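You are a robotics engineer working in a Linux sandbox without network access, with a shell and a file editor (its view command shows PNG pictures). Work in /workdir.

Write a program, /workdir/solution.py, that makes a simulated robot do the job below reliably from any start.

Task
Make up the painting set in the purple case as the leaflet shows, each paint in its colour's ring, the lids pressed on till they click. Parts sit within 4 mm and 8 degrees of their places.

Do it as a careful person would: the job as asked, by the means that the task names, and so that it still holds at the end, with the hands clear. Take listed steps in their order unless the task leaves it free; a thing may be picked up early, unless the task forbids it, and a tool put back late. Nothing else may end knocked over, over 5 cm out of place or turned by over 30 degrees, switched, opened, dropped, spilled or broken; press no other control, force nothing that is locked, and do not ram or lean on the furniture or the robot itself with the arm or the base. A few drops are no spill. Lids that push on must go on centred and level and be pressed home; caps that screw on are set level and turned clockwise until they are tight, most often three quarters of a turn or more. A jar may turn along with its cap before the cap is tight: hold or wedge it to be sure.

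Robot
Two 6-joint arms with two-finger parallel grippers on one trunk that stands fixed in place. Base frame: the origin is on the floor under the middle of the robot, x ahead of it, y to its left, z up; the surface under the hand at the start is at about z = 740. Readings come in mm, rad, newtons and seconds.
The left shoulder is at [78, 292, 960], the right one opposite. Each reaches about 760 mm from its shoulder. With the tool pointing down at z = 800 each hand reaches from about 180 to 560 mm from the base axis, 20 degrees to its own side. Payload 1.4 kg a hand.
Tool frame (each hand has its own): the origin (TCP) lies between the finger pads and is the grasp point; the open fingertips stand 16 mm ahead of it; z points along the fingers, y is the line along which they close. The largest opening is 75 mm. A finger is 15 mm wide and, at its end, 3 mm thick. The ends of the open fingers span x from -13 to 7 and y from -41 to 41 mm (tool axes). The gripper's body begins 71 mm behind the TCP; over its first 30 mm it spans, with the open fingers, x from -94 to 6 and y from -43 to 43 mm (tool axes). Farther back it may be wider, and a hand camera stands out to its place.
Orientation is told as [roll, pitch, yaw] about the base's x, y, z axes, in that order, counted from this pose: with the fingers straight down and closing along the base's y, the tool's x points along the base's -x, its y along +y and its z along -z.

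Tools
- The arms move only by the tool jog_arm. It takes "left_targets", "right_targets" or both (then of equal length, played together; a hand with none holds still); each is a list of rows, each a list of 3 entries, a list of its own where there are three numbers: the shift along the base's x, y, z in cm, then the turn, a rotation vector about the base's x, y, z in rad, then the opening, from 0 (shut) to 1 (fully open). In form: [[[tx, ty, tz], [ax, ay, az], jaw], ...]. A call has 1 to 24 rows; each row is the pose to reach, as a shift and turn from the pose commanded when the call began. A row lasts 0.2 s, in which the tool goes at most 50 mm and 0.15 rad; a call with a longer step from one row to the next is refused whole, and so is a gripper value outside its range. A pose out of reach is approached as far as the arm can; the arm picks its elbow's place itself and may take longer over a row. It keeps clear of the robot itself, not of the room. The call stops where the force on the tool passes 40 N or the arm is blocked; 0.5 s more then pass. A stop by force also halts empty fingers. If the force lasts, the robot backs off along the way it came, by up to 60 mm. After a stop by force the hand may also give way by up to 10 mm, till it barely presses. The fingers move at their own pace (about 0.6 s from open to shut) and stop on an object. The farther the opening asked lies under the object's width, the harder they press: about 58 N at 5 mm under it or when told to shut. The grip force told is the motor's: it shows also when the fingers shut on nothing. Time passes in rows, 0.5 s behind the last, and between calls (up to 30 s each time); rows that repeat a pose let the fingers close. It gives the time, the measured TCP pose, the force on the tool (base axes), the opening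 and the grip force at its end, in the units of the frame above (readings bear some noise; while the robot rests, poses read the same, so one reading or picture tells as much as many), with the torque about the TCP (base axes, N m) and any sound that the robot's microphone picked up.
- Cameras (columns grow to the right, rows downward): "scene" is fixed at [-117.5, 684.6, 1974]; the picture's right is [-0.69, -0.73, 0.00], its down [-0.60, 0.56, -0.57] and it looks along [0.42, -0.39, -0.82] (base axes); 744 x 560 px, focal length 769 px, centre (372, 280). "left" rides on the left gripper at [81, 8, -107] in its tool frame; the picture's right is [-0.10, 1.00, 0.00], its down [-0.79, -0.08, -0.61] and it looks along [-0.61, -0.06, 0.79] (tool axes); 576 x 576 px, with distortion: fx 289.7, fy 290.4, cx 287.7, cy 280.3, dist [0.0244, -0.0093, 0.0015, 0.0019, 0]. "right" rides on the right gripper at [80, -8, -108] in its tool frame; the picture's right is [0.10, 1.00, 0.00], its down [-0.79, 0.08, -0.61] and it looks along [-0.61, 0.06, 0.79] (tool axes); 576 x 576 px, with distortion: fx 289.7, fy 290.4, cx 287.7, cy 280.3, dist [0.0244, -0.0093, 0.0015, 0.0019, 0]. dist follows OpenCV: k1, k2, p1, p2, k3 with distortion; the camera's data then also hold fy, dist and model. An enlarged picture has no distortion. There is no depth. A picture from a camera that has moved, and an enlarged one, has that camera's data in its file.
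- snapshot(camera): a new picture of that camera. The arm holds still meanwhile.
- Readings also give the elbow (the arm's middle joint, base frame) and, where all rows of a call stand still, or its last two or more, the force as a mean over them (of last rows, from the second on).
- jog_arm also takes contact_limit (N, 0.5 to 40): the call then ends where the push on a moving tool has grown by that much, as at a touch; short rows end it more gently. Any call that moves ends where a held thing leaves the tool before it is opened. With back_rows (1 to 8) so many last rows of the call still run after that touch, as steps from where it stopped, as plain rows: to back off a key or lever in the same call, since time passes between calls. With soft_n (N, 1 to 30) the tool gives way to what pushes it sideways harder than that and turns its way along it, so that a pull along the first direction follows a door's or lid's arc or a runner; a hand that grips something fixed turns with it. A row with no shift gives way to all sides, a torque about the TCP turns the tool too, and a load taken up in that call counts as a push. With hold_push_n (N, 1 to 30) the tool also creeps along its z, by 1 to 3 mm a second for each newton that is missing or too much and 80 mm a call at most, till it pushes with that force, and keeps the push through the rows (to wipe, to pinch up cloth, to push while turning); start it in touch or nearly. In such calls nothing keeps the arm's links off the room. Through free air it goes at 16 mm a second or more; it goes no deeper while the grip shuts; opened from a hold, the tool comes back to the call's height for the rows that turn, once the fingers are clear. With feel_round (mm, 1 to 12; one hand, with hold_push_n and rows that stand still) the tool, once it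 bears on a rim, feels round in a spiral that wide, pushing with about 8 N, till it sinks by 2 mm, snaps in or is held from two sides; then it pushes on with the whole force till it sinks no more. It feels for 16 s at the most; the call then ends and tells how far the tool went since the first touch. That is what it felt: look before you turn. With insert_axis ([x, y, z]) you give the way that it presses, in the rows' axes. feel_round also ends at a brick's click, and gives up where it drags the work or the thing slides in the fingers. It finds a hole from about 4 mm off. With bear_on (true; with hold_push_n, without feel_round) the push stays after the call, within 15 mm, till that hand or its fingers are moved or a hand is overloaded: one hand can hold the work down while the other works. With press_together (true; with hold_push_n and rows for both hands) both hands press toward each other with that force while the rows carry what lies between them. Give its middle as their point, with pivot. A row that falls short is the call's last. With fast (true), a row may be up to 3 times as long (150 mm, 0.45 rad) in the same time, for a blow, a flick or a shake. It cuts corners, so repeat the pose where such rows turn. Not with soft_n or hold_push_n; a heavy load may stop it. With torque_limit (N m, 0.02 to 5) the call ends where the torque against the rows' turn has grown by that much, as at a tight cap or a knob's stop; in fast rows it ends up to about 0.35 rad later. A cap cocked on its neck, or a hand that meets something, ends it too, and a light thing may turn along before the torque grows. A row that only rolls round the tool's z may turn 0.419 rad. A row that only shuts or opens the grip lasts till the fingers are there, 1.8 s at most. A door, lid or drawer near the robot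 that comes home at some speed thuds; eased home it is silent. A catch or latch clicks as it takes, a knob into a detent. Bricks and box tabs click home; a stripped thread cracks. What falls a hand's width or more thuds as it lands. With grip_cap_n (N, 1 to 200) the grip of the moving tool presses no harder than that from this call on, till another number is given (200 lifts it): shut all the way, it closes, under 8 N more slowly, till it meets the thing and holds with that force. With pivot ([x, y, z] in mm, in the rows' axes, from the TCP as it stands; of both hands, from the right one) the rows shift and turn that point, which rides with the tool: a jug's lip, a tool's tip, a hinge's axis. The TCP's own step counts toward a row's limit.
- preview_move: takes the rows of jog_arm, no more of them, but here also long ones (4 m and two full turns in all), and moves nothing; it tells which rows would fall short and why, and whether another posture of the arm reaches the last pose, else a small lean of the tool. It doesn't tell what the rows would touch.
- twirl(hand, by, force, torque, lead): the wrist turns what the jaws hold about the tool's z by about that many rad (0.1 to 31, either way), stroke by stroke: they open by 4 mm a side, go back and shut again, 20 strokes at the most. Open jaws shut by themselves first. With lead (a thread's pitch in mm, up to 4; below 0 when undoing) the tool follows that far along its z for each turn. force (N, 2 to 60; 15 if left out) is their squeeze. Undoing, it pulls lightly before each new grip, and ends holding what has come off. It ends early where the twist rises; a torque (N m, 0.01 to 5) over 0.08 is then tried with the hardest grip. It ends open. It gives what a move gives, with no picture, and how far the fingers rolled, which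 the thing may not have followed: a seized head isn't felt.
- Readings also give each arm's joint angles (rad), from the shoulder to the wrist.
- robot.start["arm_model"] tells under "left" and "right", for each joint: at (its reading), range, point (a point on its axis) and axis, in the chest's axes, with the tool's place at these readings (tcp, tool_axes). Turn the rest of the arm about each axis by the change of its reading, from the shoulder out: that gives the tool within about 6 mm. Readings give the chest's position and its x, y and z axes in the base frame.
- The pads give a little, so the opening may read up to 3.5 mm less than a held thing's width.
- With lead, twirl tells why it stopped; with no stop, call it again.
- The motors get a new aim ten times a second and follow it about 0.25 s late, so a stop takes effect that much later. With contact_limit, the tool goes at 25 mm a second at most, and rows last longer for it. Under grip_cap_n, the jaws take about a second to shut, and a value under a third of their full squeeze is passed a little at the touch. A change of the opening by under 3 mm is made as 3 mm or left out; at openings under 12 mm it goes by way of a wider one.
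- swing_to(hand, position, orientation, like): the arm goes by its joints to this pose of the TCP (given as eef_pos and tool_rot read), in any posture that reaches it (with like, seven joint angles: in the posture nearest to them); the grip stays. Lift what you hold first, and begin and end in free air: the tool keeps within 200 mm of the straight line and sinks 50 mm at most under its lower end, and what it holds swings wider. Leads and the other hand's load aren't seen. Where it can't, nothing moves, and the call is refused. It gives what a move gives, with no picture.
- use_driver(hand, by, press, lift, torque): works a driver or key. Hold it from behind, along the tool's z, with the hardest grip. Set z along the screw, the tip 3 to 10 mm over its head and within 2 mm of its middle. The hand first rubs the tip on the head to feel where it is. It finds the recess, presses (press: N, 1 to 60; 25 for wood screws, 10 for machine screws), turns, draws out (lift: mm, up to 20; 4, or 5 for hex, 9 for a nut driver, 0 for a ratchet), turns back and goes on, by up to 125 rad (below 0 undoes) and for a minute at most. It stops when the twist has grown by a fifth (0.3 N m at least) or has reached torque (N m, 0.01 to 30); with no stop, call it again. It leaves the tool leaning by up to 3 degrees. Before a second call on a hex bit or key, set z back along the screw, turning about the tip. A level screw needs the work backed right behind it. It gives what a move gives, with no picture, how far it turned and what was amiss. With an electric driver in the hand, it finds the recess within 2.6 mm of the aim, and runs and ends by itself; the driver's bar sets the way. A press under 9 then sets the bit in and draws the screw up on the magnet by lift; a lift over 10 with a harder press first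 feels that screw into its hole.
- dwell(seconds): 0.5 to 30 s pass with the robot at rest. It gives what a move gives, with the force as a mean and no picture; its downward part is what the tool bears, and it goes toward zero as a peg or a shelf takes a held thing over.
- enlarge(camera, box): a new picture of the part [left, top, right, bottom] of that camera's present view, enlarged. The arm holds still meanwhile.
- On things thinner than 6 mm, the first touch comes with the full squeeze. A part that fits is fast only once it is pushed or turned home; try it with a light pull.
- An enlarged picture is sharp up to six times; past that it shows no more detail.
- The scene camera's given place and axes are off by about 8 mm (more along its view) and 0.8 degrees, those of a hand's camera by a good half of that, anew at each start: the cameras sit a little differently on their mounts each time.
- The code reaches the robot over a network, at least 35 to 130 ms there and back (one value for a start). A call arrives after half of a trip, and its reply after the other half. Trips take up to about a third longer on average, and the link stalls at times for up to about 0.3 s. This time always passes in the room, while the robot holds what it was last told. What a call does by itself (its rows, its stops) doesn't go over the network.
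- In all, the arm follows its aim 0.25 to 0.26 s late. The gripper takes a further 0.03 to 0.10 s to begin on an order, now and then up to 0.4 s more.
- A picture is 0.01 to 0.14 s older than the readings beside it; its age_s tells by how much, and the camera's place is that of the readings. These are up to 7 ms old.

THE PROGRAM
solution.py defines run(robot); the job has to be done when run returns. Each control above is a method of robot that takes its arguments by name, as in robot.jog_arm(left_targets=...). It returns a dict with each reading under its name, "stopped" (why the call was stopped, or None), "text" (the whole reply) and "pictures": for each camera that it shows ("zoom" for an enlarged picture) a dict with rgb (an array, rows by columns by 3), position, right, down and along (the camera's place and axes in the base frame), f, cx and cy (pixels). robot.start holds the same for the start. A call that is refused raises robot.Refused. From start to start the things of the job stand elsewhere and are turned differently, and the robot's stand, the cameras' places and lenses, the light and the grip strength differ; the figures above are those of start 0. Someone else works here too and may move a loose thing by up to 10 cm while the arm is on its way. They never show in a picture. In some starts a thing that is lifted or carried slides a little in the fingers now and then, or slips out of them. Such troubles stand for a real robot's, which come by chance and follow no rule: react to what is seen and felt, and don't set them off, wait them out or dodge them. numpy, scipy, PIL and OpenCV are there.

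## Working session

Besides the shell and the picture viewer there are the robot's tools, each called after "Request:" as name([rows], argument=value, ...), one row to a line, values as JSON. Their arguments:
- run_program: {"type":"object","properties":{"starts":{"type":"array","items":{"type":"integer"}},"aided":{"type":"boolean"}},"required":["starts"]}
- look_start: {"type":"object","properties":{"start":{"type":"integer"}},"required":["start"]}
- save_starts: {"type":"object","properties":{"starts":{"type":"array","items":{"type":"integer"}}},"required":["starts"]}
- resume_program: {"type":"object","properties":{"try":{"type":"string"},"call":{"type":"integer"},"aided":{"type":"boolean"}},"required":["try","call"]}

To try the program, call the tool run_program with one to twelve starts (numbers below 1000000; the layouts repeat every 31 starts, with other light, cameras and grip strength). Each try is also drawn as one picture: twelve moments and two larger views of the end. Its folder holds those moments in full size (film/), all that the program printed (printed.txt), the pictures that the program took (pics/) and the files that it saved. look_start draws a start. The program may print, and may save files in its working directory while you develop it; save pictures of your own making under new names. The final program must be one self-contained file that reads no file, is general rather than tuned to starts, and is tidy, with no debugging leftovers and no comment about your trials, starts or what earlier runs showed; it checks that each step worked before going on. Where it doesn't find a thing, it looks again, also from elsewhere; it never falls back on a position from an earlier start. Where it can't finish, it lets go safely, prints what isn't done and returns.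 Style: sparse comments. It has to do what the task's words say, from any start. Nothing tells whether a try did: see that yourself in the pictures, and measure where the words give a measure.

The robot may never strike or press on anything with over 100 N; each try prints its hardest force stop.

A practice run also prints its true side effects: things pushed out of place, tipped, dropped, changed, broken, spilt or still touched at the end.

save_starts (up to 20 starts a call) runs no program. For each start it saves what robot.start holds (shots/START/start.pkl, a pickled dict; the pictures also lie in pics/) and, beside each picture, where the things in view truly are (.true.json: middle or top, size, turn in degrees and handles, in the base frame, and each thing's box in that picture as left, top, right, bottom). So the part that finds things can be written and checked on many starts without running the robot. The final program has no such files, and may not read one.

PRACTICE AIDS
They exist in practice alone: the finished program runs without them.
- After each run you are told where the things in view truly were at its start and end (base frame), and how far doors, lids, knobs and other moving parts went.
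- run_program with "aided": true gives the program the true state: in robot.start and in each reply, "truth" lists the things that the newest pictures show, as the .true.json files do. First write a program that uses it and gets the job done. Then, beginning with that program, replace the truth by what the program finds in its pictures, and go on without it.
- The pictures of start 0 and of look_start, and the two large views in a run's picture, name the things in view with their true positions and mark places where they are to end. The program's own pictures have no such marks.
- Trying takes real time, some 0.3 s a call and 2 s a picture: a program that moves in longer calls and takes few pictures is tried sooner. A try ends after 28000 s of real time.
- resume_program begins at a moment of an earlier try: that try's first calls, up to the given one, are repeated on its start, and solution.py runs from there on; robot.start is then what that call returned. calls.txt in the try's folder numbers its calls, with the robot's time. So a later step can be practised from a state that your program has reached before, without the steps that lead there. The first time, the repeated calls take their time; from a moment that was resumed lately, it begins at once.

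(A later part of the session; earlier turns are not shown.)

```bash
cd /workdir && cat src/40_arm.py src/50_rig.py
```

```text
LOW = np.array([-2.58, -1.53, 0.27, -1.53, 0.06, -2.05])
HIGH = np.array([3.0, 2.05, 3.05, 1.53, 3.08, 2.05])
TOOL = np.array([44.0, 0.0, 166.3])
PARKED = np.array([-1.75, -0.5, 2.0, 1.5, np.pi / 2, 0.0])
STRAIGHT, FOLD = np.arctan2(60, 245), np.array([0, -0.489, 1, -0.511, 0, 0])
FLEX = np.array([0.0, 0.036, 0.023, 0.64, 1.25, 0.0]) * DEG


def root(hand):
    return np.array([60.0, 300.0 * SIDE[hand], 960.0])


def links(hand, q):
    s = SIDE[hand]
    steps = [pose(root(hand), rz(-s * q[..., 0])), pose((20, 0, 0), ry(q[..., 1])), pose((0, 0, 264), ry(q[..., 2])),
             pose((-60, 0, 245), ry(q[..., 3])), pose((0, 0, 74), rx(-s * (q[..., 4] - np.pi / 2))),
             pose(R=rz(-s * q[..., 5])) @ pose(TOOL)]
    for i in range(1, 6):
        steps[i] = steps[i - 1] @ steps[i]
    return steps


def forward(hand, q):
    return links(hand, q)[-1]


def inverse(hand, T):
    """Joint angles for tool poses, and by how many mm the stretched arm would overreach them."""
    s, R = SIDE[hand], T[..., :3, :3]
    w = T[..., :3, 3] - R @ TOOL - root(hand)
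    azimuth = np.arctan2(w[..., 1], w[..., 0])
    M = rz(-azimuth) @ R
    pitch, side = np.arctan2(M[..., 0, 2], M[..., 2, 2]) % (2 * np.pi), -np.arcsin(M[..., 1, 2].clip(-1, 1))
    N = rx(-side) @ ry(-pitch) @ M
    u, v = norm(w[..., :2]) - 20 - 74 * np.sin(pitch), w[..., 2] - 74 * np.cos(pitch)
    upper, fore = 264.0, np.hypot(60, 245)
    bend = np.arccos(((u * u + v * v - upper ** 2 - fore ** 2) / (2 * upper * fore)).clip(-1, 1))
    q2 = np.arctan2(u, v) - np.arctan2(fore * np.sin(bend), upper + fore * np.cos(bend))
    q3 = bend + STRAIGHT
    q = vec(-s * azimuth, q2, q3, pitch - q2 - q3, np.pi / 2 - s * side, -s * np.arctan2(N[..., 1, 0], N[..., 0, 0]))
    return q, upper + fore - np.hypot(u, v)


def flex(hand, q):
    """How far the links' weight bends each joint beyond its reading."""
    L = links(hand, q)
    joints = [T[..., :3, 3] for T in L]
    middles = [(A + B) / 2 for A, B in zip(joints[1:4], joints[2:5])]
    middles += [(L[4] @ [0, 0, 20, 1])[..., :3], (L[5] @ [-39, 0, -96, 1])[..., :3]]
    bent = np.zeros(q.shape)
    for j in range(1, 5):
        lever = sum(w * (p - joints[j]) for p, w in zip(middles[j - 1:], (11.8, 9.8, 4.4, 3.9, 5.9)[j - 1:]))
        axis = -SIDE[hand] * L[j][..., :3, 0] if j == 4 else L[j][..., :3, 1]
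        bent[..., j] = (np.cross(lever, -UP) * axis).sum(-1) / 1000 * FLEX[j]
    return bent


def crowding(T):
    """By how many mm a read tool pose must go forward for the hand to clear the robot's own body."""
    P = apply(T, [[x, y, -67] for x in (-86, 0) for y in (-55, 55)] + [[80, 0, -108]])
    beyond = (P[..., 2] - [900, 900, 900, 900, 880]).clip(0) + (abs(P[..., 1]) - 500).clip(0)
    return ([176, 176, 176, 176, 200] - 3 * beyond - P[..., 0]).max(-1).clip(0)


def attitude(heading, tilt=0.0, lean=0.0):
    """The tool's axes: facing `heading`, the closing line leaning, the fingers tilted forward about it."""
    return rz(heading) @ rx(lean) @ ry(-tilt) @ DOWN


def polar(hand, T):
    """A tool pose as radius, azimuth, height, heading off the azimuth, tilt and lean of the closing line."""
    d, R = T[:3, 3] - root(hand), T[:3, :3] @ DOWN
    azimuth, heading = np.arctan2(d[1], d[0]), np.arctan2(-R[0, 1], R[1, 1])
    return np.array([norm(d[:2]), azimuth, T[2, 3], wrap(heading - azimuth), np.arctan2(R[2, 0], R[2, 2]),
                     np.arcsin(R[2, 1])])


def from_polar(hand, c):
    r, azimuth, z, heading, tilt, lean = np.moveaxis(c, -1, 0)
    p = vec(r * np.cos(azimuth) + root(hand)[0], r * np.sin(azimuth) + root(hand)[1], z)
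    return pose(p, attitude(azimuth + heading, tilt, lean))


def sweep(hand, A, B, n):
    """Poses from A to B, straight but for keeping off the arm's base; what is level at both ends stays level."""
    c = np.linspace(polar(hand, A), polar(hand, B), n)
    d = np.linspace(A[:2, 3], B[:2, 3], n) - root(hand)[:2]
    c[:, 0], c[:, 1] = np.maximum(norm(d), min(c[0, 0], c[-1, 0], 400)), np.arctan2(d[:, 1], d[:, 0])
    return from_polar(hand, c)


class Calibration:
    """A Kalman filter for the arms' true joint zeros, bases and camera mounts, the scene camera and the case."""
    PART = {"left": slice(0, 17), "right": slice(17, 34), "scene": slice(34, 40), "case": slice(40, 43)}

    def __init__(self, mounts):
        self.mounts = mounts
        arm = np.r_[np.array([1.8, 0.6, 0.8, 3, 2.5, 2.5]) * DEG, 24, 22, 3, 0.25 * DEG, 0.35 * DEG,
                    [4.5] * 3, [0.4 * DEG] * 3]
        self.cov = np.diag(np.r_[arm, arm, [12.0] * 3, [1.0 * DEG] * 3, 0, 0, 0] ** 2)
        self.x = np.zeros(43)
        self.x[[1, 18]], self.x[[10, 27]] = 0.65 * DEG, -1.0 * DEG

    def of(self, name, x=None):
        return (self.x if x is None else x)[self.PART[name]]

    def base(self, hand, x=None):
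        return nudged(pose(root(hand)), np.r_[self.of(hand, x)[6:11], 0]) @ pose(-root(hand))

    def offsets(self, hand, q, x=None):
        return self.of(hand, x)[:6] + flex(hand, q)

    def shortfall(self, hand, q, x=None):
        """The reach, in mm, that the nearly straight arm lacks; it goes with the wrist's offset."""
        return abs(209 * self.of(hand, x)[3] * np.cos(q[..., 0]) + 2.5)

    def tool(self, hand, q, x=None):
        q = q + self.offsets(hand, q, x)
        bend = q[..., 2] - STRAIGHT
        truly = np.sqrt(bend ** 2 + (self.shortfall(hand, q, x) / 129) ** 2 / (bend ** 2 + 0.0155))
        return self.base(hand, x) @ forward(hand, q + (truly - bend)[..., None] * FOLD)

    def joints(self, hand, T):
        """Joint readings for true tool poses, and how many mm of reach are left there."""
        q, spare = inverse(hand, inv(self.base(hand)) @ T)
        short, truly = self.shortfall(hand, q), q[..., 2] - STRAIGHT
        u = np.maximum(truly ** 2 + 0.0155, short / 64.5)
        bend = np.sqrt(np.maximum((u + np.sqrt((u ** 2 - (short / 64.5) ** 2).clip(0))) / 2 - 0.0155, 0.0144))
        q = q + (bend - truly)[..., None] * FOLD
        return q - self.offsets(hand, q), spare - np.maximum(short - 1, 1)

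    def mount(self, hand, x=None):
        return nudged(self.mounts[hand], self.of(hand, x)[11:])

    def camera(self, view, x=None):
        if view.name == "scene":
            return nudged(view.given, self.of("scene", x))
        read = view.given @ inv(self.mounts[view.name])
        return self.tool(view.name, view.q, x) @ inv(forward(view.name, view.q)) @ read @ self.mount(view.name, x)

    def case(self, x=None):
        return flat(*self.of("case", x))

    def loosen_case(self, mm):
        self.cov[40:, 40:] += np.diag([mm, mm, mm / 120]) ** 2

    def learn(self, name, predict, seen, information, noise):
        """Takes in a seen pose; gives how many spreads it lay off the prediction."""
        cov = np.linalg.inv(information + stiffness(100, 30)) + np.linalg.inv(noise)
        x = self.x
        for _ in range(3):
            T = predict(x)
            J = np.zeros((6, len(x)))
            for i in np.r_[self.PART[name], self.PART["case"]]:
                J[:, i] = between(T, predict(x + 1e-5 * (np.arange(len(x)) == i))) / 1e-5
            off = between(T, seen) + J @ (x - self.x)
            S = J @ self.cov @ J.T + cov
            surprise = np.sqrt(off @ np.linalg.solve(S, off) / 6)
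            gain = self.cov @ J.T @ np.linalg.inv(S + cov * max(surprise ** 2 / 4 - 1, 0))
            x = self.x + gain @ off
        self.x, self.cov = x, self.cov - gain @ J @ self.cov
        self.cov = (self.cov + self.cov.T) / 2
        return surprise


class Setback(Exception):
    """A step did not turn out as planned."""


class Refusal(Setback):
    pass


class Rig:
    """Moves the arms and takes pictures in true, calibrated coordinates.

    The joints are soft: they stop short of their aim by LAG, and a force is made by aiming past the pose.
    Each joint is brought to a fine pose from one known side, from SLACK away."""
    LAG = np.array([2.8, 8.0, 3.0, 2.0, 3.5, 3.0]) / 1000
    SLACK = np.array([14.0, 26.0, 18.0, 18.0, 14.0, 14.0]) / 1000
    CREEP = np.array([1, 0.6, 0.35, 0.17, 0.05, 0])
    GIVE = 1 / np.array([80.0, 75.0, 80.0, 10.0, 10.0, 10.0]) + FLEX

    def __init__(self, robot):
        self.robot, self.pictures, self.clicks = robot, robot.start["pictures"], 0
        self.take(robot.start)
        self.aim, self.jaw = dict(self.read), dict.fromkeys(SIDE, 75.0)
        self.white = {name: View(picture).white for name, picture in self.pictures.items()}
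        self.cal = Calibration({hand: inv(self.read[hand]) @ given_pose(self.pictures[hand]) for hand in SIDE})
        self.way, self.miss = np.ones(6), np.zeros(6)

    def take(self, state):
        self.state = state
        turns = {hand: Rotation.from_euler("xyz", state[hand + "_tool_rot"]).as_matrix() for hand in SIDE}
        self.read = {hand: pose(state[hand + "_eef_pos"], turns[hand] @ DOWN) for hand in SIDE}

    def order(self, control, arguments):
        try:
            self.take(control(**arguments))
        except self.robot.Refused as refusal:
            raise Refusal(f"a move was refused: {refusal}")
        self.clicks += "snap" in self.state["text"]
        return self.state["stopped"]

    def settle(self, hand, stop=None):
        """Takes the aim back to where the arm stands, as a move that was cut short leaves it unknown."""
        self.aim[hand] = self.read[hand]
        with contextlib.suppress(Refusal):
            self.order(self.robot.swing_to, self.posture(hand, inverse(hand, self.aim[hand])[0]))
        if stop:
            raise Setback(stop)

    def q(self, hand):
        return np.delete(self.state[hand + "_joint angles"], 2)

    def opening(self, hand):
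        return self.state[hand + "_opening"]

    def tool(self, hand):
        q = self.q(hand)
        return self.cal.tool(hand, q) @ inv(forward(hand, q)) @ self.read[hand]

    def sent(self, hand):
        return inverse(hand, self.aim[hand])[0]

    def joints(self, hand, T, least=0.3):
        """Joint angles for tool poses, drawn in to keep `least` mm of reach and the wrist's range, and off the trunk."""
        q, spare = self.cal.joints(hand, T)
        inward = unit((root(hand) - T[..., :3, 3]) * [1, 1, 0])
        shift = inward * (least - spare).clip(0)[..., None] + vec(crowding(forward(hand, q)), 0, 0)
        for _ in range(8):
            q = self.cal.joints(hand, pose(shift) @ T)[0]
            shift = shift + inward * 130 * (q[..., 3:4] - HIGH[3]).clip(0)
        return q.clip(LOW, HIGH)

    @staticmethod
    def posture(hand, q):
        T = forward(hand, q)
        return dict(hand=hand, position=T[:3, 3].tolist(), like=np.insert(q, 2, 0).tolist(),
                    orientation=Rotation.from_matrix(T[:3, :3] @ DOWN).as_euler("xyz").tolist())

    def go(self, hand, q):
        """Goes to a posture through free air, row by row where a swing is refused."""
        try:
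            stop = self.order(self.robot.swing_to, self.posture(hand, q))
        except Refusal:
            note("SWING REFUSED")  # dev
            return self.play(hand, np.linspace(self.sent(hand), q, 16))
        self.aim[hand] = forward(hand, q)
        if stop:
            self.settle(hand, stop)

    def play(self, hand, rows, jaws=None, **options):
        """Goes through rows of joint angles."""
        jaws = np.broadcast_to(self.jaw[hand] if jaws is None else jaws, len(rows)).clip(0, 75)
        todo = list(zip(forward(hand, np.clip(rows, LOW, HIGH)), jaws))
        while todo:
            first, aim, targets = self.aim[hand], self.aim[hand], []
            while todo and len(targets) < 24 and norm(between(first, aim)[3:]) < 2.3:
                x, self.jaw[hand] = between(aim, todo[0][0]), todo[0][1]
                steps = int(max(norm(x[:3]) / 49.5, norm(x[3:]) / 0.145)) + 1
                aim, todo = nudged(aim, x / steps), todo[steps == 1:]
                x = between(first, aim)
                targets.append([(x[:3] / 10).tolist(), x[3:].tolist(), float(self.jaw[hand] / 75)])
            stop = self.order(self.robot.jog_arm, {hand + "_targets": targets, **options})
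            self.aim[hand] = aim
            if stop or "out of reach" in self.state["text"]:
                note("STOP" if stop else "OUT OF REACH", self.state["text"][-200:])  # dev
                self.settle(hand, stop)

    def route(self, hand, stations, step):
        """Rows from the present command through true tool poses, eased in and out at each."""
        rows, share = [self.sent(hand)], np.linspace(0, 1, 41)
        stations = [self.tool(hand)] + list(stations)
        room = [np.clip(self.cal.joints(hand, T)[1], 0.3, 12) for T in stations]
        room[1:-1] = np.maximum(room[1:-1], min(room[0], room[-1]) + 2)
        for A, B, ends in zip(stations, stations[1:], zip(room, room[1:])):
            q = self.joints(hand, sweep(hand, A, B, len(share)), np.interp(share, (0, 1), ends))
            lead = np.where((len(rows) == 1) & (abs(q[20] - q[0]) > 0.005), np.sign(q[20] - q[0]) * self.LAG, rows[-1] - q[0])
            q = (q + (1 - share[:, None]) ** 2 * lead).clip(LOW, HIGH)
            dense = forward(hand, q)
            moves = np.array([between(S, T) for S, T in zip(dense, dense[1:])])
            cost = np.max([norm(moves[:, :3]) / step, norm(moves[:, 3:]) / 0.14, abs(np.diff(q, axis=0)).max(1) / 0.18], 0)
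            cost = np.r_[0, np.cumsum(cost + 1e-6)]
            k = np.arange(int(cost[-1] + 2.2)) + 0.5
            marks = np.cumsum(np.minimum(np.minimum(k, k[::-1]) / 2.2, 1))
            rows += list(vec(*[np.interp(marks / marks[-1] * cost[-1], cost, c) for c in q.T]))
        return np.array(rows[1:])

    def move(self, hand, *stations, jaw=None, step=45.0, rest=0):
        rows = self.route(hand, stations, step)
        self.play(hand, np.r_[rows, np.tile(rows[-1], (rest, 1))], jaw)

    def arrive(self, hand, *stations, jaw=None, step=45.0):
        """Creeps onto the last pose from the sides that a descent from there keeps, and notes what it misses."""
        q = self.joints(hand, raised(stations[-1], np.array([0, -10])))
        self.way = np.where(q[1] - q[0] < -0.002, -1, 1)
        rows = self.route(hand, stations, step)
        blend = np.linspace(0, 1, min(len(rows), 4) + 1)[1:, None]
        rows[-len(blend):] += blend * self.way * (self.LAG - self.SLACK)
        self.play(hand, np.r_[rows, q[0] + self.way * (self.LAG - self.SLACK * self.CREEP[:, None])], jaw)
        self.miss = between(self.tool(hand), self.cal.tool(hand, q[0])) * [0.7, 0.7, 0.7, 0, 0, 0]

    def descent(self, hand, T, top):
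        """Rows that come straight down onto T from `top` mm above it, after `arrive`."""
        heights = np.r_[top + np.array([0, 0, -0.5, -1.5, -3]), np.linspace(top - 5, 2, max(int(top / 9), 1) + 1), 0.5, 0]
        fade = np.r_[1, self.CREEP, np.zeros(len(heights))][:len(heights), None]
        return self.joints(hand, raised(nudged(T, self.miss), heights)) + self.way * (self.LAG - self.SLACK * fade)

    def led(self, rows):
        """Rows that go on from a descent, each joint led by its lag in the way that it turns."""
        way, out = self.way, []
        for before, q in zip(rows, rows[1:]):
            way = np.where(abs(q - before) > 0.002, np.sign(q - before), way)
            out.append(q + way * self.LAG)
        return np.array(out)

    def push(self, hand, q, point, force):
        """The change of aim that makes a point of the tool bear on things with this force, in N."""
        q = q[..., None, :]
        lever = (forward(hand, q + 1e-4 * np.eye(6)) - forward(hand, q)) @ np.r_[point, 1] / 0.1
        return self.GIVE * (lever[..., :3] @ force[..., None])[..., 0]

    def grip(self, hand, force):
        """Shuts the fingers with the aim taken back to where the arm stands, as their motion frees its joints."""
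        self.play(hand, [inverse(hand, self.read[hand])[0]] * 2, [self.jaw[hand], 0], grip_cap_n=force)

    def look(self, name, box=None):
        height, width = self.pictures[name]["rgb"].shape[:2]
        reply = self.robot.enlarge(camera=name, box=[float(b) for b in (box or (0, 0, width, height))])
        view = View(reply["pictures"]["zoom"], name, self.white[name])
        self.white[name] = view.white
        if name == "scene":
            for hand in SIDE:
                hide_arm(view, self.cal.camera(view), self.cal.base(hand) @ np.array(links(hand, self.q(hand))))
        else:
            view.q, view.opening = self.q(name), self.opening(name)
            self.read[name] = view.given @ inv(self.cal.mounts[name])
            hide_gripper(view, self.cal.mount(name), 1.5)
        return view

    def look_at(self, name, points):
        """An enlarged picture that takes in these points."""
        p = self.pictures[name]
        cam = nudged(given_pose(p), self.cal.of("scene")) if name == "scene" else \
            self.tool(name) @ self.cal.mount(name)
        v = apply(inv(cam), points)
        size = np.array(p["rgb"].shape[1::-1])
        u = (p["f"] * v[:, :2] / np.maximum(v[:, 2:], 1) + [p["cx"], p["cy"]]).clip(0, size)
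        half = size / 2 * max((np.ptp(u, axis=0) / size).max(), 1 / 6)
        middle = ((u.max(0) + u.min(0)) / 2).clip(half, size - half)
        return self.look(name, [*(middle - half), *(middle + half)])
```

```bash
cd /workdir && cat src/55_world.py src/57_plan.py
```

```text
COUNTS = {"lid": len(PAINTS), "brush": len(SLOTS)}
LID_ON, BRUSH_REST = FLOOR + 20.5, 12.0


def home(model, place):
    """Where a part ends, in the case's frame."""
    return flat(*{**FIGURES, **PAINTS, **SLOTS}[place], 0, LID_ON if model.name == "lid" else FLOOR)


class Part:
    """`pose` is None while it is not known where the part lies; `near` is where it was last."""

    def __init__(self, model):
        self.model, self.pose, self.place, self.near = model, None, None, None
        self.setbacks, self.tried = 0, []

    def lose(self):
        if self.pose is not None:
            self.near, self.pose, self.place = self.xy, None, None

    @property
    def xy(self):
        return self.pose[:2, 3]

    @property
    def range(self):
        return min(norm(self.xy - root(hand)[:2]) for hand in SIDE)

    def wariness(self, T):
        """A cost for tool poses that are turned like those which have failed on this part."""
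        return sum(3 * np.exp(10 * ((T[:, :3, :3] * R).sum((1, 2)) - 3)) for R in self.tried)


def level(T):
    return flat(*T[:2, 3], yaw_of(T), T[2, 3])


def rectangle(x0, x1, y0, y1):
    return np.array([[x0, y0, 0], [x1, y0, 0], [x1, y1, 0], [x0, y1, 0]], float)


def disc(radius):
    n = int(radius)
    return (norm(vec(*np.mgrid[-n:n + 1, -n:n + 1])) <= radius).astype(np.uint8)


class World:
    """The table as seen so far: its bare places, the leaflet, the brushes' rest and the parts."""
    LOW, HIGH, CELL = np.array([0.0, -800.0]), np.array([1100.0, 900.0]), 2.0

    def __init__(self, cal):
        self.cal, self.rests, self.leaflet = cal, {}, None
        self.kit = [Part(model) for name, model in MODELS.items() for _ in range(COUNTS.get(name, 1))]
        self.grid = vec(*np.meshgrid(*[np.arange(a, b, self.CELL) for a, b in zip(self.LOW, self.HIGH)]))
        self.seen, self.green, self.pale, self.dark = np.zeros((4,) + self.grid.shape[:2], bool)
        self.mat = np.zeros(self.grid.shape[:2], np.float32)

    @property
    def parts(self):
        return [p for p in self.kit if p.pose is not None]

    def cell(self, P):
        return (P[..., :2] - self.LOW) / self.CELL

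    def on_case(self, P, margin=0.0):
        case = self.cal.case()
        return (abs((P[..., :2] - case[:2, 3]) @ case[:2, :2]) < [160 + margin, 104 + margin]).all(-1)

    def behind_leaflet(self, P):
        if self.leaflet is None:
            return np.full(P.shape[:-1], -1.0)
        Q = (P[..., :2] - self.leaflet[:2, 3]) @ self.leaflet[:2, :2]
        return np.where(abs(Q[..., 1]) < 225, Q[..., 0], -1.0)

    def chart(self, view, cam):
        logs, shown, P = view.plan_view(cam, TABLE, self.LOW, self.HIGH, self.CELL)
        shown &= norm(P[..., :2] - cam[:2, 3]) < 2.2 * (cam[2, 3] - TABLE)
        light, plain = logs.mean(-1) - view.light, abs(greenness(logs) - 0.02) < 0.065
        self.seen |= shown
        self.green |= shown & table_green(logs)
        self.pale |= shown & plain & (light > -0.7)
        self.dark |= shown & plain & (light < -0.8)
        dark = cv2.morphologyEx((self.dark & ~self.green).astype(np.float32), cv2.MORPH_OPEN, disc(5))
        self.mat = 3 * cv2.morphologyEx(dark, cv2.MORPH_CLOSE, disc(20))

    def unseen(self, xy):
        """How many cells round a spot have not shown in any picture."""
        return (~self.seen & (norm(self.grid - xy) < 150)).sum()

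    def find_leaflet(self):
        """Its foot is the long border between the table and paper behind the case."""
        side = (self.pale & ~self.green).astype(np.float32)[::2, ::2] - self.green[::2, ::2]
        P = self.grid[::2, ::2]
        d = P - self.cal.case()[:2, 3]
        allowed = (d[..., 0] > 120) & (d[..., 0] < 420) & (abs(d[..., 1]) < 160)
        best = 0.45
        for yaw in np.arange(-14, 15, 2) * DEG:
            Q = vec(*np.meshgrid(np.arange(-80, 81, 4), np.arange(-216, 217, 4))) @ rz(yaw)[:2, :2]
            template = (np.sign(Q[..., 0]) * (abs(Q) < [18, 205]).all(-1)).astype(np.float32)
            score = cv2.filter2D(side, -1, template / abs(template).sum()) * allowed
            if score.max() > best:
                best, self.leaflet = score.max(), flat(*P.reshape(-1, 2)[score.argmax()], yaw)

    def grounds(self, model, xy):
        """The heights at which the foot of a part may lie here, the likeliest first."""
        if self.on_case(xy):
            under = [(p.model, self.pose_of(p)) for p in self.parts if p.place]
            return [TABLE + FOAM] + [T[2, 3] + m.height for m, T in under if norm(T[:2, 3] - xy) < 22]
        z = TABLE + float(sample(self.mat, self.cell(xy)[None, None])[0, 0])
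        return [TABLE + BRUSH_REST, z] if model.name == "brush" else [z]

    def ground(self, model, T):
        return min(self.grounds(model, T[:2, 3]), key=lambda z: abs(z - T[2, 3]))

    def heights(self, without=None):
        """How high things stand over the table, cell by cell."""
        H = np.maximum(self.mat, (1.8 * self.behind_leaflet(self.grid)).clip(0, 320).astype(np.float32))

        def draw(T, P, height):
            cv2.fillPoly(H, [np.round(self.cell(apply(T, P)) * 8).astype(np.int32)], float(height), shift=3)

        for T in self.rests.values():
            draw(T, rectangle(-22, 22, -45, 51), 5)
            draw(T, rectangle(-22, 22, -40, -26), 14)
            draw(T, rectangle(-22, 22, 28, 42), 14)
        case = self.cal.case()
        draw(case, rectangle(-160, 160, -104, 104), RIM)
        draw(case, rectangle(-153, 153, -97, 97), FOAM)
        for slot in SLOTS:
            draw(case, lifted(CASE.holes[slot], 0), FLOOR)
        for part in sorted(self.parts, key=lambda p: self.pose_of(p)[2, 3] + p.model.height):
            if part is not without:
                T = self.pose_of(part)
                draw(T, lifted(part.model.rim, 0), T[2, 3] - TABLE + part.model.height + 1)
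        return H

    def pose_of(self, part):
        return self.cal.case() @ home(part.model, part.place) if part.place else part.pose

    def clearance(self, H, P):
        """The least height of each set of points over the map H."""
        i = self.cell(P).round().astype(int)
        under = H[i[..., 1].clip(0, H.shape[0] - 1), i[..., 0].clip(0, H.shape[1] - 1)]
        return (P[..., 2] - TABLE - under).min(-1)

    def bare_spots(self, H, radius):
        bare = cv2.morphologyEx(self.green.astype(np.uint8), cv2.MORPH_CLOSE, disc(16)) & (H == 0)
        room = cv2.distanceTransform(bare.astype(np.uint8), cv2.DIST_L2, 5)[::5, ::5] * self.CELL
        P = self.grid[::5, ::5]
        room[(P[..., 0] > 660) | (abs(P[..., 1]) > 600)] = 0
        spots = []
        while room.max() > radius:
            spots.append(P.reshape(-1, 2)[np.minimum(room, radius + 35).argmax()])
            room[norm(P - spots[-1]) < 45] = 0
        return np.reshape(spots, (-1, 2))

    def loose(self, name=None):
        return [p for p in self.parts if not p.place and name in (None, p.model.name)]

    def lost(self, name=None):
        return [p for p in self.kit if p.pose is None and name in (None, p.model.name)]

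    def places(self, name):
        """The places that are ready for such a part."""
        taken = [p.place for p in self.kit if p.model.name == name]
        pots = [p.place for p in self.kit if p.place and p.model.name in PAINTS]
        return [p for p in {"brush": SLOTS, "lid": pots}.get(name, [name]) if p not in taken]

    def put(self, part, T):
        """Takes note of where a part lies, and of the rest under a brush."""
        part.pose = level(T)
        if part.model.name == "brush" and not self.on_case(part.xy, 20) and T[2, 3] > TABLE + BRUSH_REST - 4:
            self.rests[part] = part.pose

    def absorb(self, fit):
        """Takes a sighting as the known part nearest to it, or as one that was missing."""
        T, name = fit.pose, fit.model.name
        here = [p for p in self.loose() if norm(p.xy - T[:2, 3]) < (30 if p.model is fit.model else 20)]
        same = [p for p in here if p.model is fit.model] + self.lost(name)
        if name not in COUNTS and fit.share > 0.7:
            same += self.loose(name)
        if same:
            for part in here:
                part.lose()
            self.put(same[0], T)


HEADINGS = np.arange(36) * 10 * DEG
TILTS = np.array([0, 10, 19, 27, 34, 40, 45, 49, 52, 55, 58, 60, -14, -26, -36]) * DEG
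PAD = resample(np.array([[5.7, 16.3], [-6.5, 16.3], [-46, -27.5], [5.7, -27.5]]), 0.5)
# A grip is rated with the whole pad and with parts of it, as the hand may stand high or off its mark.
SPANS = np.array([[-1, 1], [-1, 0.4], [-0.4, 1], [-1.2, 0], [0, 1.2]])
STOPOVER, STRETCHED = 9.0, 8.0
RELEASE = 8.0


def pad_span(tilt, height):
    """From the TCP: the pad's lowest level, and how far back and ahead it reaches within `height` above that."""
    Q = np.insert(PAD, 1, 0, axis=1) @ attitude(0, tilt).T
    low = Q[:, 2].min()
    x = Q[Q[:, 2] <= low + height, 0]
    return low, x.min(), x.max()


def pinch(P, N, back, ahead):
    """For pads from x = back to ahead closing along y: the middle, the width and how askew the contacts push."""
    inside = (P[:, 0] > back) & (P[:, 0] < ahead)
    if inside.sum() < 8:
        return 0.0, 0.0, np.pi
    P, N = P[inside], N[inside]
    touch = [s * P[:, 1] > (s * P[:, 1]).max() - 0.35 for s in (1, -1)]
    width, (a, b) = np.ptp(P[:, 1]), [P[t, 0] for t in touch]
    skew = np.arctan2(max(a.min() - b.max(), b.min() - a.max(), 0), width)
    slope = max(np.arcsin(max(N[t, 0].min(), -N[t, 0].max(), 0)) for t in touch)
    return (P[:, 1].max() + P[:, 1].min()) / 2, width, max(skew, 0.7 * slope)


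class Grasps:
    """The ways to hold a part, as arrays; `pose` is the tool in the part's frame."""

    def __init__(self, model):
        rows = list(self.of_brush() if model.name == "brush" else self.of_upright(model))
        self.pose, self.heading, self.tilt, self.width, self.opening, self.cost = map(np.array, zip(*rows))
        if model.name == "brush":
            self.twins = pose((0, 0, 5)) @ pose(R=ry(np.arange(-6, 7) * 12 * DEG)) @ pose((0, 0, -5))
        else:
            n = model.symmetry or len(HEADINGS)
            self.twins = flat(0, 0, np.arange(n) * 2 * np.pi / n, 0)

    @staticmethod
    def of_brush():
        for i in (9, 27):
            for j, tilt in enumerate(TILTS[:8]):
                low, back, ahead = pad_span(tilt, 4)
                for lean in np.arange(-4, 5) * 12 * DEG:
                    G = pose((0, 0, 5), rz(HEADINGS[i]) @ rx(lean)) @ pose((-(back + ahead) / 2, 0, -3.5 - low),
                                                                          attitude(0, tilt))
                    yield G, i, j, 10.0, 24.0, (lean / 0.5) ** 2

    @staticmethod
    def of_upright(model):
        rim, foot = resample(model.rim, 0.5), 3.0 if model.name == "lid" else 12.0 if model.name in PAINTS else 7.0
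        for j, tilt in enumerate(TILTS):
            low, back, ahead = pad_span(tilt, min(model.height - 1.5 - foot, 9))
            _, far_back, far_ahead = pad_span(tilt, model.height + 2 - foot)
            half = min((ahead - back) / 2, 11)
            middle = back + half
            for i, heading in enumerate(HEADINGS):
                P, N = rim @ rz(heading)[:2, :2], outward(rim) @ rz(heading)[:2, :2]
                options = []
                for shift in np.arange(-9, 10, 1.5) if model.symmetry else (0,):
                    pinches = [pinch(P, N, *span) for span in shift + half * SPANS]
                    askew = np.array([p[2] for p in pinches]) / (DEG * np.array([18, 18, 18, 26, 26]))
                    options.append(((askew ** 2).sum() + (shift / 12) ** 2, shift, *pinches[0][:2]))
                cost, shift, y, width = min(options)
                x = shift - middle
                swept = P[(P[:, 0] > x + far_back - 3) & (P[:, 0] < x + far_ahead + 3), 1]
                if cost < 4:
                    yield (pose(R=rz(heading)) @ pose((x, y, foot - low), attitude(0, tilt)), i, j, width,
                           min(2 * abs(swept - y).max() + 14, 75), cost + 2 * (tilt < 0))


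class Move:
    """One pick and place: `grasp` is the tool in the part's frame; `goal` is a pose in the case or on the table."""

    def __init__(self, hand, grasps, i, goal, place, cost):
        self.hand, self.index, self.goal, self.place, self.cost = hand, i, goal, place, cost
        self.grasp, self.width, self.opening = grasps.pose[i], grasps.width[i], grasps.opening[i]


class Drag:
    """Shut fingertips, GAP mm over a part's top at `grasp` in its frame, bear on it and draw it along by `pull`."""
    GAP, STROKE, FORCE = 4.0, 13.0, 3.0
    index, opening, place = None, 0.0, None

    def __init__(self, hand, grasp, pull, cost):
        self.hand, self.grasp, self.pull, self.cost = hand, grasp, pull, cost


class Planner:
    def __init__(self, world):
        self.world, self.cal = world, world.cal
        self.grasps = {}

    def points(self, hand, T, opening, margin=0.0):
        P, side = hand_points(self.cal.mount(hand))
        spread = (np.asarray(opening)[..., None] * side / 2)[..., None] * T[..., None, :3, 1]
        return apply(T, P) + spread - margin * (side == 0)[:, None] * UP

    def maps(self, part):
        H = self.world.heights(part)
        return H, cv2.dilate(H, disc(1.5)), cv2.dilate(H, disc(4))

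    def strain(self, hand, T, opening, maps, margin=2.0):
        """The cost of standing at tool poses: infinite out of reach or in collision.

        All but the fingers keep `margin` mm over things."""
        shape, T = T.shape[:-2], T.reshape(-1, 4, 4)
        opening, cost = np.broadcast_to(opening, shape).ravel(), np.full(len(T), np.inf)
        q, spare = inverse(hand, inv(self.cal.base(hand)) @ T)
        i = np.flatnonzero((spare > 0.5) & (q > LOW - 0.15).all(1) & (q < HIGH + 0.15).all(1))
        q, spare[i] = self.cal.joints(hand, T[i])
        both = np.array([q, self.cal.joints(hand, raised(T[i], 50))[0]])
        room = np.delete(np.minimum(both - LOW, HIGH - both), 2, axis=2).min((0, 2), initial=9)
        ok = (room > 0.03) & (spare[i] > 0.5) & (q[:, 2] < 2.6) & (crowding(forward(hand, q)) == 0)
        i, room = i[ok], room[ok]
        for k in range(0, len(i), 2000):
            some = i[k:k + 2000]
            P = self.points(hand, T[some], opening[some], margin)
            tight, wide = [self.world.clearance(H, P) for H in maps[1:]]
            cost[some] = np.where(tight < 0, np.inf, 2.0 * (wide < 0) + (2 - tight).clip(0))
        tilt = np.arccos((-T[i, 2, 2]).clip(-1, 1))
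        cost[i] += (tilt / 0.75) ** 4 + 4 * (1 - room / 0.25).clip(0) ** 2 + 6 * (1 - spare[i] / 20).clip(0) ** 3
        return cost.reshape(shape)

    def plan(self, part, places, busy=None, before=None):
        """The first move of the cheapest way into one of the places, by way of the table where need be."""
        model, case, maps = part.model, self.cal.case(), self.maps(part)
        if model.name not in self.grasps:
            self.grasps[model.name] = Grasps(model)
        g = self.grasps[model.name]
        goals = np.concatenate([home(model, place) @ g.twins for place in places])
        around = [H + min(part.pose[2, 3] - self.world.ground(model, part.pose), 0) for H in maps]
        take, leave, target = {}, {}, {}
        for hand in SIDE:
            T = part.pose @ g.pose
            take[hand] = self.strain(hand, T, g.opening, around) + g.cost + 1.0 * (hand != busy) + part.wariness(T)
            if before:
                take[hand] += 8 * ((np.arange(len(T)) != before.index) | (hand != before.hand))
            kinds = np.flatnonzero((g.heading == 0) | bool(model.symmetry))
            T = raised(case @ goals, short_of_home(model))[:, None] @ g.pose[kinds]
            cost = 2 * self.strain(hand, T, g.width[kinds] + (2 if model.name == "brush" else RELEASE), maps, 4)
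            tilt = TILTS[g.tilt[kinds]]
            cost += len(part.tried) * (tilt / 0.5) ** 2 + (tilt / DEG - 48).clip(0)
            leave[hand], target[hand] = np.full(len(g.pose), np.inf), np.zeros((len(g.pose), 2), int)
            if model.symmetry:
                leave[hand][kinds], target[hand][kinds, 0] = cost.min(0), cost.argmin(0)
            else:
                for n, k in enumerate(kinds):
                    alike = g.tilt == g.tilt[k]
                    leave[hand][alike], target[hand][alike, 0] = cost[:, n].min(), cost[:, n].argmin()
                    target[hand][alike, 1] = g.heading[alike]
        moves = []
        for hand in SIDE:
            i = (take[hand] + leave[hand]).argmin()
            k, back = target[hand][i]
            moves.append(Move(hand, g, i, goals[k] @ flat(0, 0, -HEADINGS[back], 0), places[k // len(g.twins)],
                              take[hand][i] + leave[hand][i]))
        if min(m.cost for m in moves) > STOPOVER:
            moves += self.by_table(model, g, maps, take, leave)
        best, easiest = min(moves, key=lambda m: m.cost), min(cost.min() for cost in take.values())
        if model.name != "brush" and easiest > STRETCHED and (part.range > 620 or np.isinf(best.cost)):
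            drag = min((self.drag(hand, part, around) for hand in SIDE), key=lambda m: m.cost + 2 * (m.hand != busy))
            best = drag if drag.cost < easiest + 3 else best
        return best if np.isfinite(best.cost) else None

    def by_table(self, model, g, maps, take, leave):
        spots = self.world.bare_spots(maps[0], model.radius + 12)
        if not len(spots):
            return []
        turned = (np.arange(len(HEADINGS))[:, None] + g.heading) % len(HEADINGS)
        costs = {}
        for hand in SIDE:
            table = np.full((len(spots), len(HEADINGS), len(TILTS)), np.inf, np.float32)
            for j in set(g.tilt):
                alike = np.flatnonzero(g.tilt == j)
                i = alike[g.cost[alike].argmin()]
                T = flat(spots[:, :1], spots[:, 1:], HEADINGS - HEADINGS[g.heading[i]]) @ g.pose[i]
                table[:, :, j] = self.strain(hand, T, g.opening[alike].max(), maps)
            costs[hand] = table[:, turned, g.tilt]
        to_go = dict(leave)
        for _ in range(3):
            onward = np.min([(costs[h] + to_go[h] + g.cost).min(2) for h in SIDE], 0) + STOPOVER
            via = {h: (costs[h] + onward[..., None]).reshape(-1, len(g.pose)) for h in SIDE}
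            to_go = {h: np.minimum(leave[h], via[h].min(0)) for h in SIDE}
        moves = []
        for hand in SIDE:
            total = take[hand] + via[hand].min(0)
            i = total.argmin()
            spot, k = divmod(via[hand][:, i].argmin(), len(HEADINGS))
            moves.append(Move(hand, g, i, flat(*spots[spot], HEADINGS[k]), None, total[i]))
        return moves

    def refuge(self, hand, part, held):
        """The easiest pose on the table in which to set the held part down."""
        maps = self.maps(part)
        spots = self.world.bare_spots(maps[0], part.model.radius + 12)
        goals = np.r_[part.pose[None], flat(spots[:, :1], spots[:, 1:], HEADINGS).reshape(-1, 4, 4)]
        cost = self.strain(hand, goals @ inv(held), RELEASE + 2 * abs(held[1, 3]) + 2 * part.model.radius, maps)
        return goals[np.argmin(cost + norm(goals[:, :2, 3] - part.xy) / 100)]

    def drag(self, hand, part, maps):
        """The best way to draw a part toward an arm, if possible by its far edge. The hand lies on its side."""
        model, inward = part.model, unit((root(hand) - part.pose[:3, 3]) * [1, 1, 0])
        azimuth, slants = np.arctan2(-inward[1], -inward[0]), np.arange(45, 73, 3) * DEG
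        R = np.concatenate([attitude(azimuth + s * np.pi / 2, 0, -s * slants) for s in (1, -1)])
        tips = R[:, :, 2] * 16.3 - R[:, :, 1] * np.sign(R[:, 2:, 1]) * 2.7
        rim, best = lifted(model.rim, 0) @ part.pose[:3, :3].T, Drag(hand, None, None, np.inf)
        for angle, (beyond, doubt) in itertools.product(np.array([0, 25, -25, 50, -50]) * DEG, ((5, 0), (2, 2), (-6, 7))):
            pull = rz(angle) @ inward
            path = pose(np.linspace(0, 3 * Drag.STROKE, 5)[:, None] * pull)
            if self.world.clearance(maps[0], apply(path, part.pose[:3, 3] + 1.15 * rim + 1.5 * UP)).min() < 0:
                continue
            edge = (rim[abs(rim @ np.cross(UP, pull)) < 5] @ -pull).max()
            T = pose(part.pose[:3, 3] + UP * model.height - (edge + beyond) * pull - tips, R)
            cost = self.strain(hand, path[:, None] @ T, 0.0, maps, 4).max(0) + doubt + (angle / 0.5) ** 2 + part.wariness(T)
            if cost.min() < best.cost:
                best = Drag(hand, inv(part.pose) @ raised(T[cost.argmin()], Drag.GAP), pull, cost.min())
        return best


def short_of_home(model):
    """How far above its end a part is let go, so that the fingers stay off the case."""
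    return 3.0 if model.name in FIGURES or model.name == "brush" else 0.0
```

```bash
cd /workdir && cat src/60_sight.py
```

```text
def body_points(model):
    return np.r_[lifted(model.rim[::2], 0), lifted(model.rim[::2], model.height)]


def in_frame(T, mm, deg):
    """A prior whose spreads are given along the axes of T."""
    M = np.kron(np.eye(2), T[:3, :3])
    return M @ stiffness(mm, deg) @ M.T


class Sight:
    """Keeps the calibration and the world up to date from pictures."""

    def __init__(self, rig, world):
        self.rig, self.cal, self.world = rig, rig.cal, world

    def mask(self, view, cam, bodies):
        """Hides (model, pose) pairs in a copy of the view."""
        view = copy.copy(view)
        view.hidden = view.hidden.copy()
        for model, T in bodies:
            P = apply(T, body_points(model))
            depth = (P - cam[:3, 3]) @ cam[:3, 2]
            if depth.min() > 10:
                view.hide(view.project(cam, P), 1.0 * view.f / depth.mean())
        return view

    def before(self, view, cam, part, T):
        """Hides what stands between the camera and a part at T."""
        view = copy.copy(view)
        view.hidden = view.hidden.copy()
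        limit = (T[:3, 3] - cam[:3, 3]) @ cam[:3, 2] - 15
        top = vec(*np.mgrid[-160:160:33j, -104:104:21j], RIM).reshape(-1, 3)
        for P in [apply(self.cal.case(), top)] + [apply(S, body_points(model)) for model, S in self.bodies(part)]:
            depth = (P - cam[:3, 3]) @ cam[:3, 2]
            P = P[(depth > 10) & (depth < limit)]
            if len(P) > 2 and P[:, 2].max() > T[2, 3]:
                view.hide(view.project(cam, P), 8)
        return view

    def bodies(self, without=None):
        return [(p.model, self.world.pose_of(p)) for p in self.world.parts if p is not without]

    def case_corners(self, margin=25):
        return apply(self.cal.case(), [[x * (160 + margin), y * (104 + margin), FOAM] for x in (-1, 1) for y in (-1, 1)])

    def case(self, view, bodies=(), rough=False):
        """The case's pose as it shows in this view, or None."""
        filled = [p.place for p in self.world.parts if p.place]
        cam = self.cal.camera(view)
        view = self.mask(view, cam, bodies)
        eye = inv(self.cal.case()) @ cam
        if rough:
            eye = align_case_roughly(view, eye, stiffness(20, 4))
        eye, information, good, share = align_case(view, eye, stiffness(10, 3), filled)
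        if good < 25 or share < (0.6 if good < 60 else 0.4):
            note("no case", view.name, good, share)  # dev
            return None
        noise = stiffness(0.05, 0.01) if view.name == "scene" else stiffness(0.5, 0.15)
        surprise = self.cal.learn(view.name, lambda x: inv(self.cal.case(x)) @ self.cal.camera(view, x), eye,
                                  information, noise)
        cam = self.cal.camera(view)
        eye = align_case(view, inv(self.cal.case()) @ cam, stiffness(1.0, 0.25), filled, (4, 3), eye)[0]
        note("case", view.name, good, share, surprise)  # dev
        return cam @ inv(eye)

    def fingers(self, view):
        mount, information = align_fingers(view, self.cal.mount(view.name), (12, 8, 4, 3))
        if information is None:
            return False
        self.cal.learn(view.name, lambda x: self.cal.mount(view.name, x), mount, information, stiffness(0.4, 0.15))
        return True

    def fit_at(self, view, xy, choices, span):
        """The best fit round a spot, at any height that the part may lie at there, or None."""
        model, cam = choices[0][0], self.cal.camera(view)
        prior = FAR_OFF if view.name == "scene" else ASKEW if self.world.on_case(xy, 20) or model.name == "brush" else LYING
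        best = None
        for z in self.world.grounds(model, xy):
            fit = best_fit(view, cam, np.r_[xy, z], choices, span, prior)
            if fit and (best is None or fit.share > best.share + 0.1):
                best = fit
        return best

    def closer(self, view, fit):
        """The same thing, told from its likes in an enlarged picture, or None."""
        view = self.rig.look_at(view.name, apply(fit.pose, body_points(fit.model) * [3, 3, 1]))
        choices = [(fit.model, yaw_of(fit.pose))] if fit.model.name == "brush" else UPRIGHTS
        closer = self.fit_at(view, fit.pose[:2, 3], choices, 16)
        note("closer", fit.model.name, fit.pose[:3, 3], fit.share, closer and (closer.model.name, closer.share))  # dev
        return closer

    def scan(self, view, low, high):
        """Takes in the parts that show on the table between two corners."""
        world = self.world

        def skip(P):
            return world.on_case(P, 6) or world.behind_leaflet(P) > 0

        for fit in detect(view, self.cal.camera(view), low, high, skip, self.fit_at):
            known = any(norm(p.xy - fit.pose[:2, 3]) < 20 for p in world.loose(fit.model.name))
            fit = fit if known or view.name == "scene" else self.closer(view, fit)
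            if fit and not skip(fit.pose[:3, 3]):
                world.absorb(fit)
        note("scan", view.name, "lost", [p.model.name for p in world.lost()])  # dev

    def seek(self, view, part, xy):
        """Looks for one part all round a spot, also on the case and among other things."""
        world, model, eye = self.world, part.model, self.cal.camera(view)[:3, 3]
        for place in world.places(model.name) * (model.name != "lid"):
            if self.seated(view, model, place, 0.65):
                part.pose, part.place = self.cal.case() @ home(model, place), place
                return
        known = [unit(apply(T, UP * m.height) - eye) for m, T in self.bodies() if m is model or m.name not in PAINTS]
        spots = [xy + d for d in itertools.product(np.arange(-150, 151, 50), repeat=2)]
        fits = [self.fit_at(view, spot, turns_of(model), 30) for spot in spots if world.behind_leaflet(spot) < 0]
        fits = [f for f in fits if f and f.model is model]
        for fit in sorted(fits, key=lambda f: -f.share):
            ray = apply(fit.pose, UP * model.height) - eye
            if all(norm(unit(ray) - k) * norm(ray) > 12 for k in known):
                known.append(unit(ray))
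                fit = self.closer(view, fit)
                if fit and fit.model is model:
                    world.put(part, fit.pose)
                    return

    def lying(self, view, part, span=22):
        """The part's pose where it is thought to lie, or None."""
        model, cam = part.model, self.cal.camera(view)
        choices = [(model, yaw_of(part.pose) + a * DEG) for a in ((0, -9, 9) if model.symmetry else (0,))]
        free = self.fit_at(view, part.xy, choices, span)
        if free is None:
            free = Fit(view.about(cam, part.pose[:3, 3], 70), cam, model, part.pose, LYING, (7, 4, 2.5, 1.5, 1))
            if free.share < 0.7:
                return None
        T = flat(*free.pose[:2, 3], yaw_of(free.pose), self.world.ground(model, free.pose))
        fit = Fit(view.about(cam, T[:3, 3], 70), cam, model, T, stiffness([15, 15, 1.5], [0.5, 0.5, 15]), (1.5, 1, 1),
                  free.pose)
        fit = (fit if fit.share > free.share - 0.2 else free).sharpen(view, cam)
        note("lying", model.name, between(part.pose, fit.pose)[:3], fit.pose[2, 3], fit.share, free.share, fit.shown)  # dev
        show(view, cam, fit)  # dev
        return fit.pose if fit.share > 0.5 else None

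    def confirm(self, view, model, T, prior):
        """The pose of a part that is expected at T, or None."""
        cam = self.cal.camera(view)
        fits = [Fit(view, cam, model, T, prior, reaches).sharpen(view, cam) for reaches in ((1,), (3, 2, 1.5, 1))]
        fit = max(fits, key=lambda f: f.crisp + 0.15 * f.share)
        note("confirm", model.name, between(T, fit.pose)[:3], between(T, fit.pose)[3:] / DEG, fit.share, fit.crisp, fit.shown)  # dev
        show(view, cam, fit)  # dev
        return fit.pose if fit.share + fit.crisp > 0.9 else None

    def in_jaws(self, view, part):
        """The pose of the part between the open fingers, or None."""
        view = self.before(view, self.cal.camera(view), part, part.pose)
        T = self.confirm(view, part.model, part.pose, stiffness([2.5, 2.5, 1], [1, 1, 2]))
        return self.lying(view, part, 12) if T is None else T

    def under_lid(self, view, T, lid):
        """The pose of a lid at T, moved to where its pot shows; `lid` is where the held lid is."""
        pot = raised(T, FLOOR - LID_ON)
        colour = min(PAINTS, key=lambda c: norm(apply(self.cal.case(), [*PAINTS[c], 0])[:2] - T[:2, 3]))
        view = self.mask(view, self.cal.camera(view), [(MODELS["lid"], lid)])
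        seen = self.confirm(view, Sunk(MODELS[colour], FOAM - FLOOR + 1), pot, stiffness([1.2, 1.2, 0.7], 0.3))
        return T if seen is None else pose((seen - pot)[:3, 3]) @ T

    def in_hand(self, view, part, held):
        """The part's pose in the tool's frame, looked for about `held`, or None."""
        model, cam = part.model, self.cal.camera(view)
        tool = cam @ inv(self.cal.mount(view.name))
        guess = tool @ held
        view = self.before(view, cam, part, guess)
        near, straight, wide = [in_frame(tool, *s) for s in (([2, 1, 2], [1, 2.5, 2]), ([8, 1, 8], [0.3, 0.3, 1]),
                                                             ([10, 1.5, 10], [3, 15, 8]))]
        fits = [Fit(view, cam, model, guess, prior, reaches).sharpen(view, cam, near)
                for prior, reaches in ((near, (1,)), (straight, (2.5, 1.5, 1)), (near, (2.5, 1.5, 1, 1)))]
        slid = []
        for x, z, pitch in itertools.product((0, -5, 5), (0, -5, 5, 10), (0, -12, 12)):
            start = nudged(guess, np.r_[tool[:3, :3] @ [x, 0, z], tool[:3, 1] * pitch * DEG])
            slid += [Fit(view, cam, model, start, prior, (4, 2.5, 1.5, 1)) for prior in (wide, straight)[:1 + (x == 0)]]
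        for fit in sorted(slid, key=lambda f: -f.share):
            if len(fits) < 8 and all(norm(between(f.pose, fit.pose) * [1, 1, 1, 25, 25, 25]) > 1.2 for f in fits):
                fits.append(fit.sharpen(view, cam, wide))

        def merit(fit):
            x = between(guess, fit.pose)
            return fit.crisp + 0.15 * fit.share - 0.03 * np.log1p(x @ near @ x)

        best = max(fits, key=merit)
        note("in hand", between(guess, best.pose)[:3], between(guess, best.pose)[3:] / DEG, best.share, best.crisp, fits.index(best))  # dev
        show(view, cam, best)  # dev
        return inv(tool) @ best.pose if best.share + best.crisp > 0.8 else None

    def seated(self, view, model, place, share=0.4):
        """Whether such a part shows in this place."""
        cam, T = self.cal.camera(view), self.cal.case() @ home(model, place)
        shown = model if model.name in COUNTS else Sunk(model, FOAM - FLOOR + 1)
        fit = Fit(view, cam, shown, T, stiffness([1.5, 1.5, 0.7], 2), (2.5, 1.5, 1))
        off = between(T, fit.pose)
        note("seated", model.name, off[:3], off[3:] / DEG, fit.share, fit.shown)  # dev
        show(view, cam, fit)  # dev
        return fit.share > share and norm(off[:3]) < 3.5
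```

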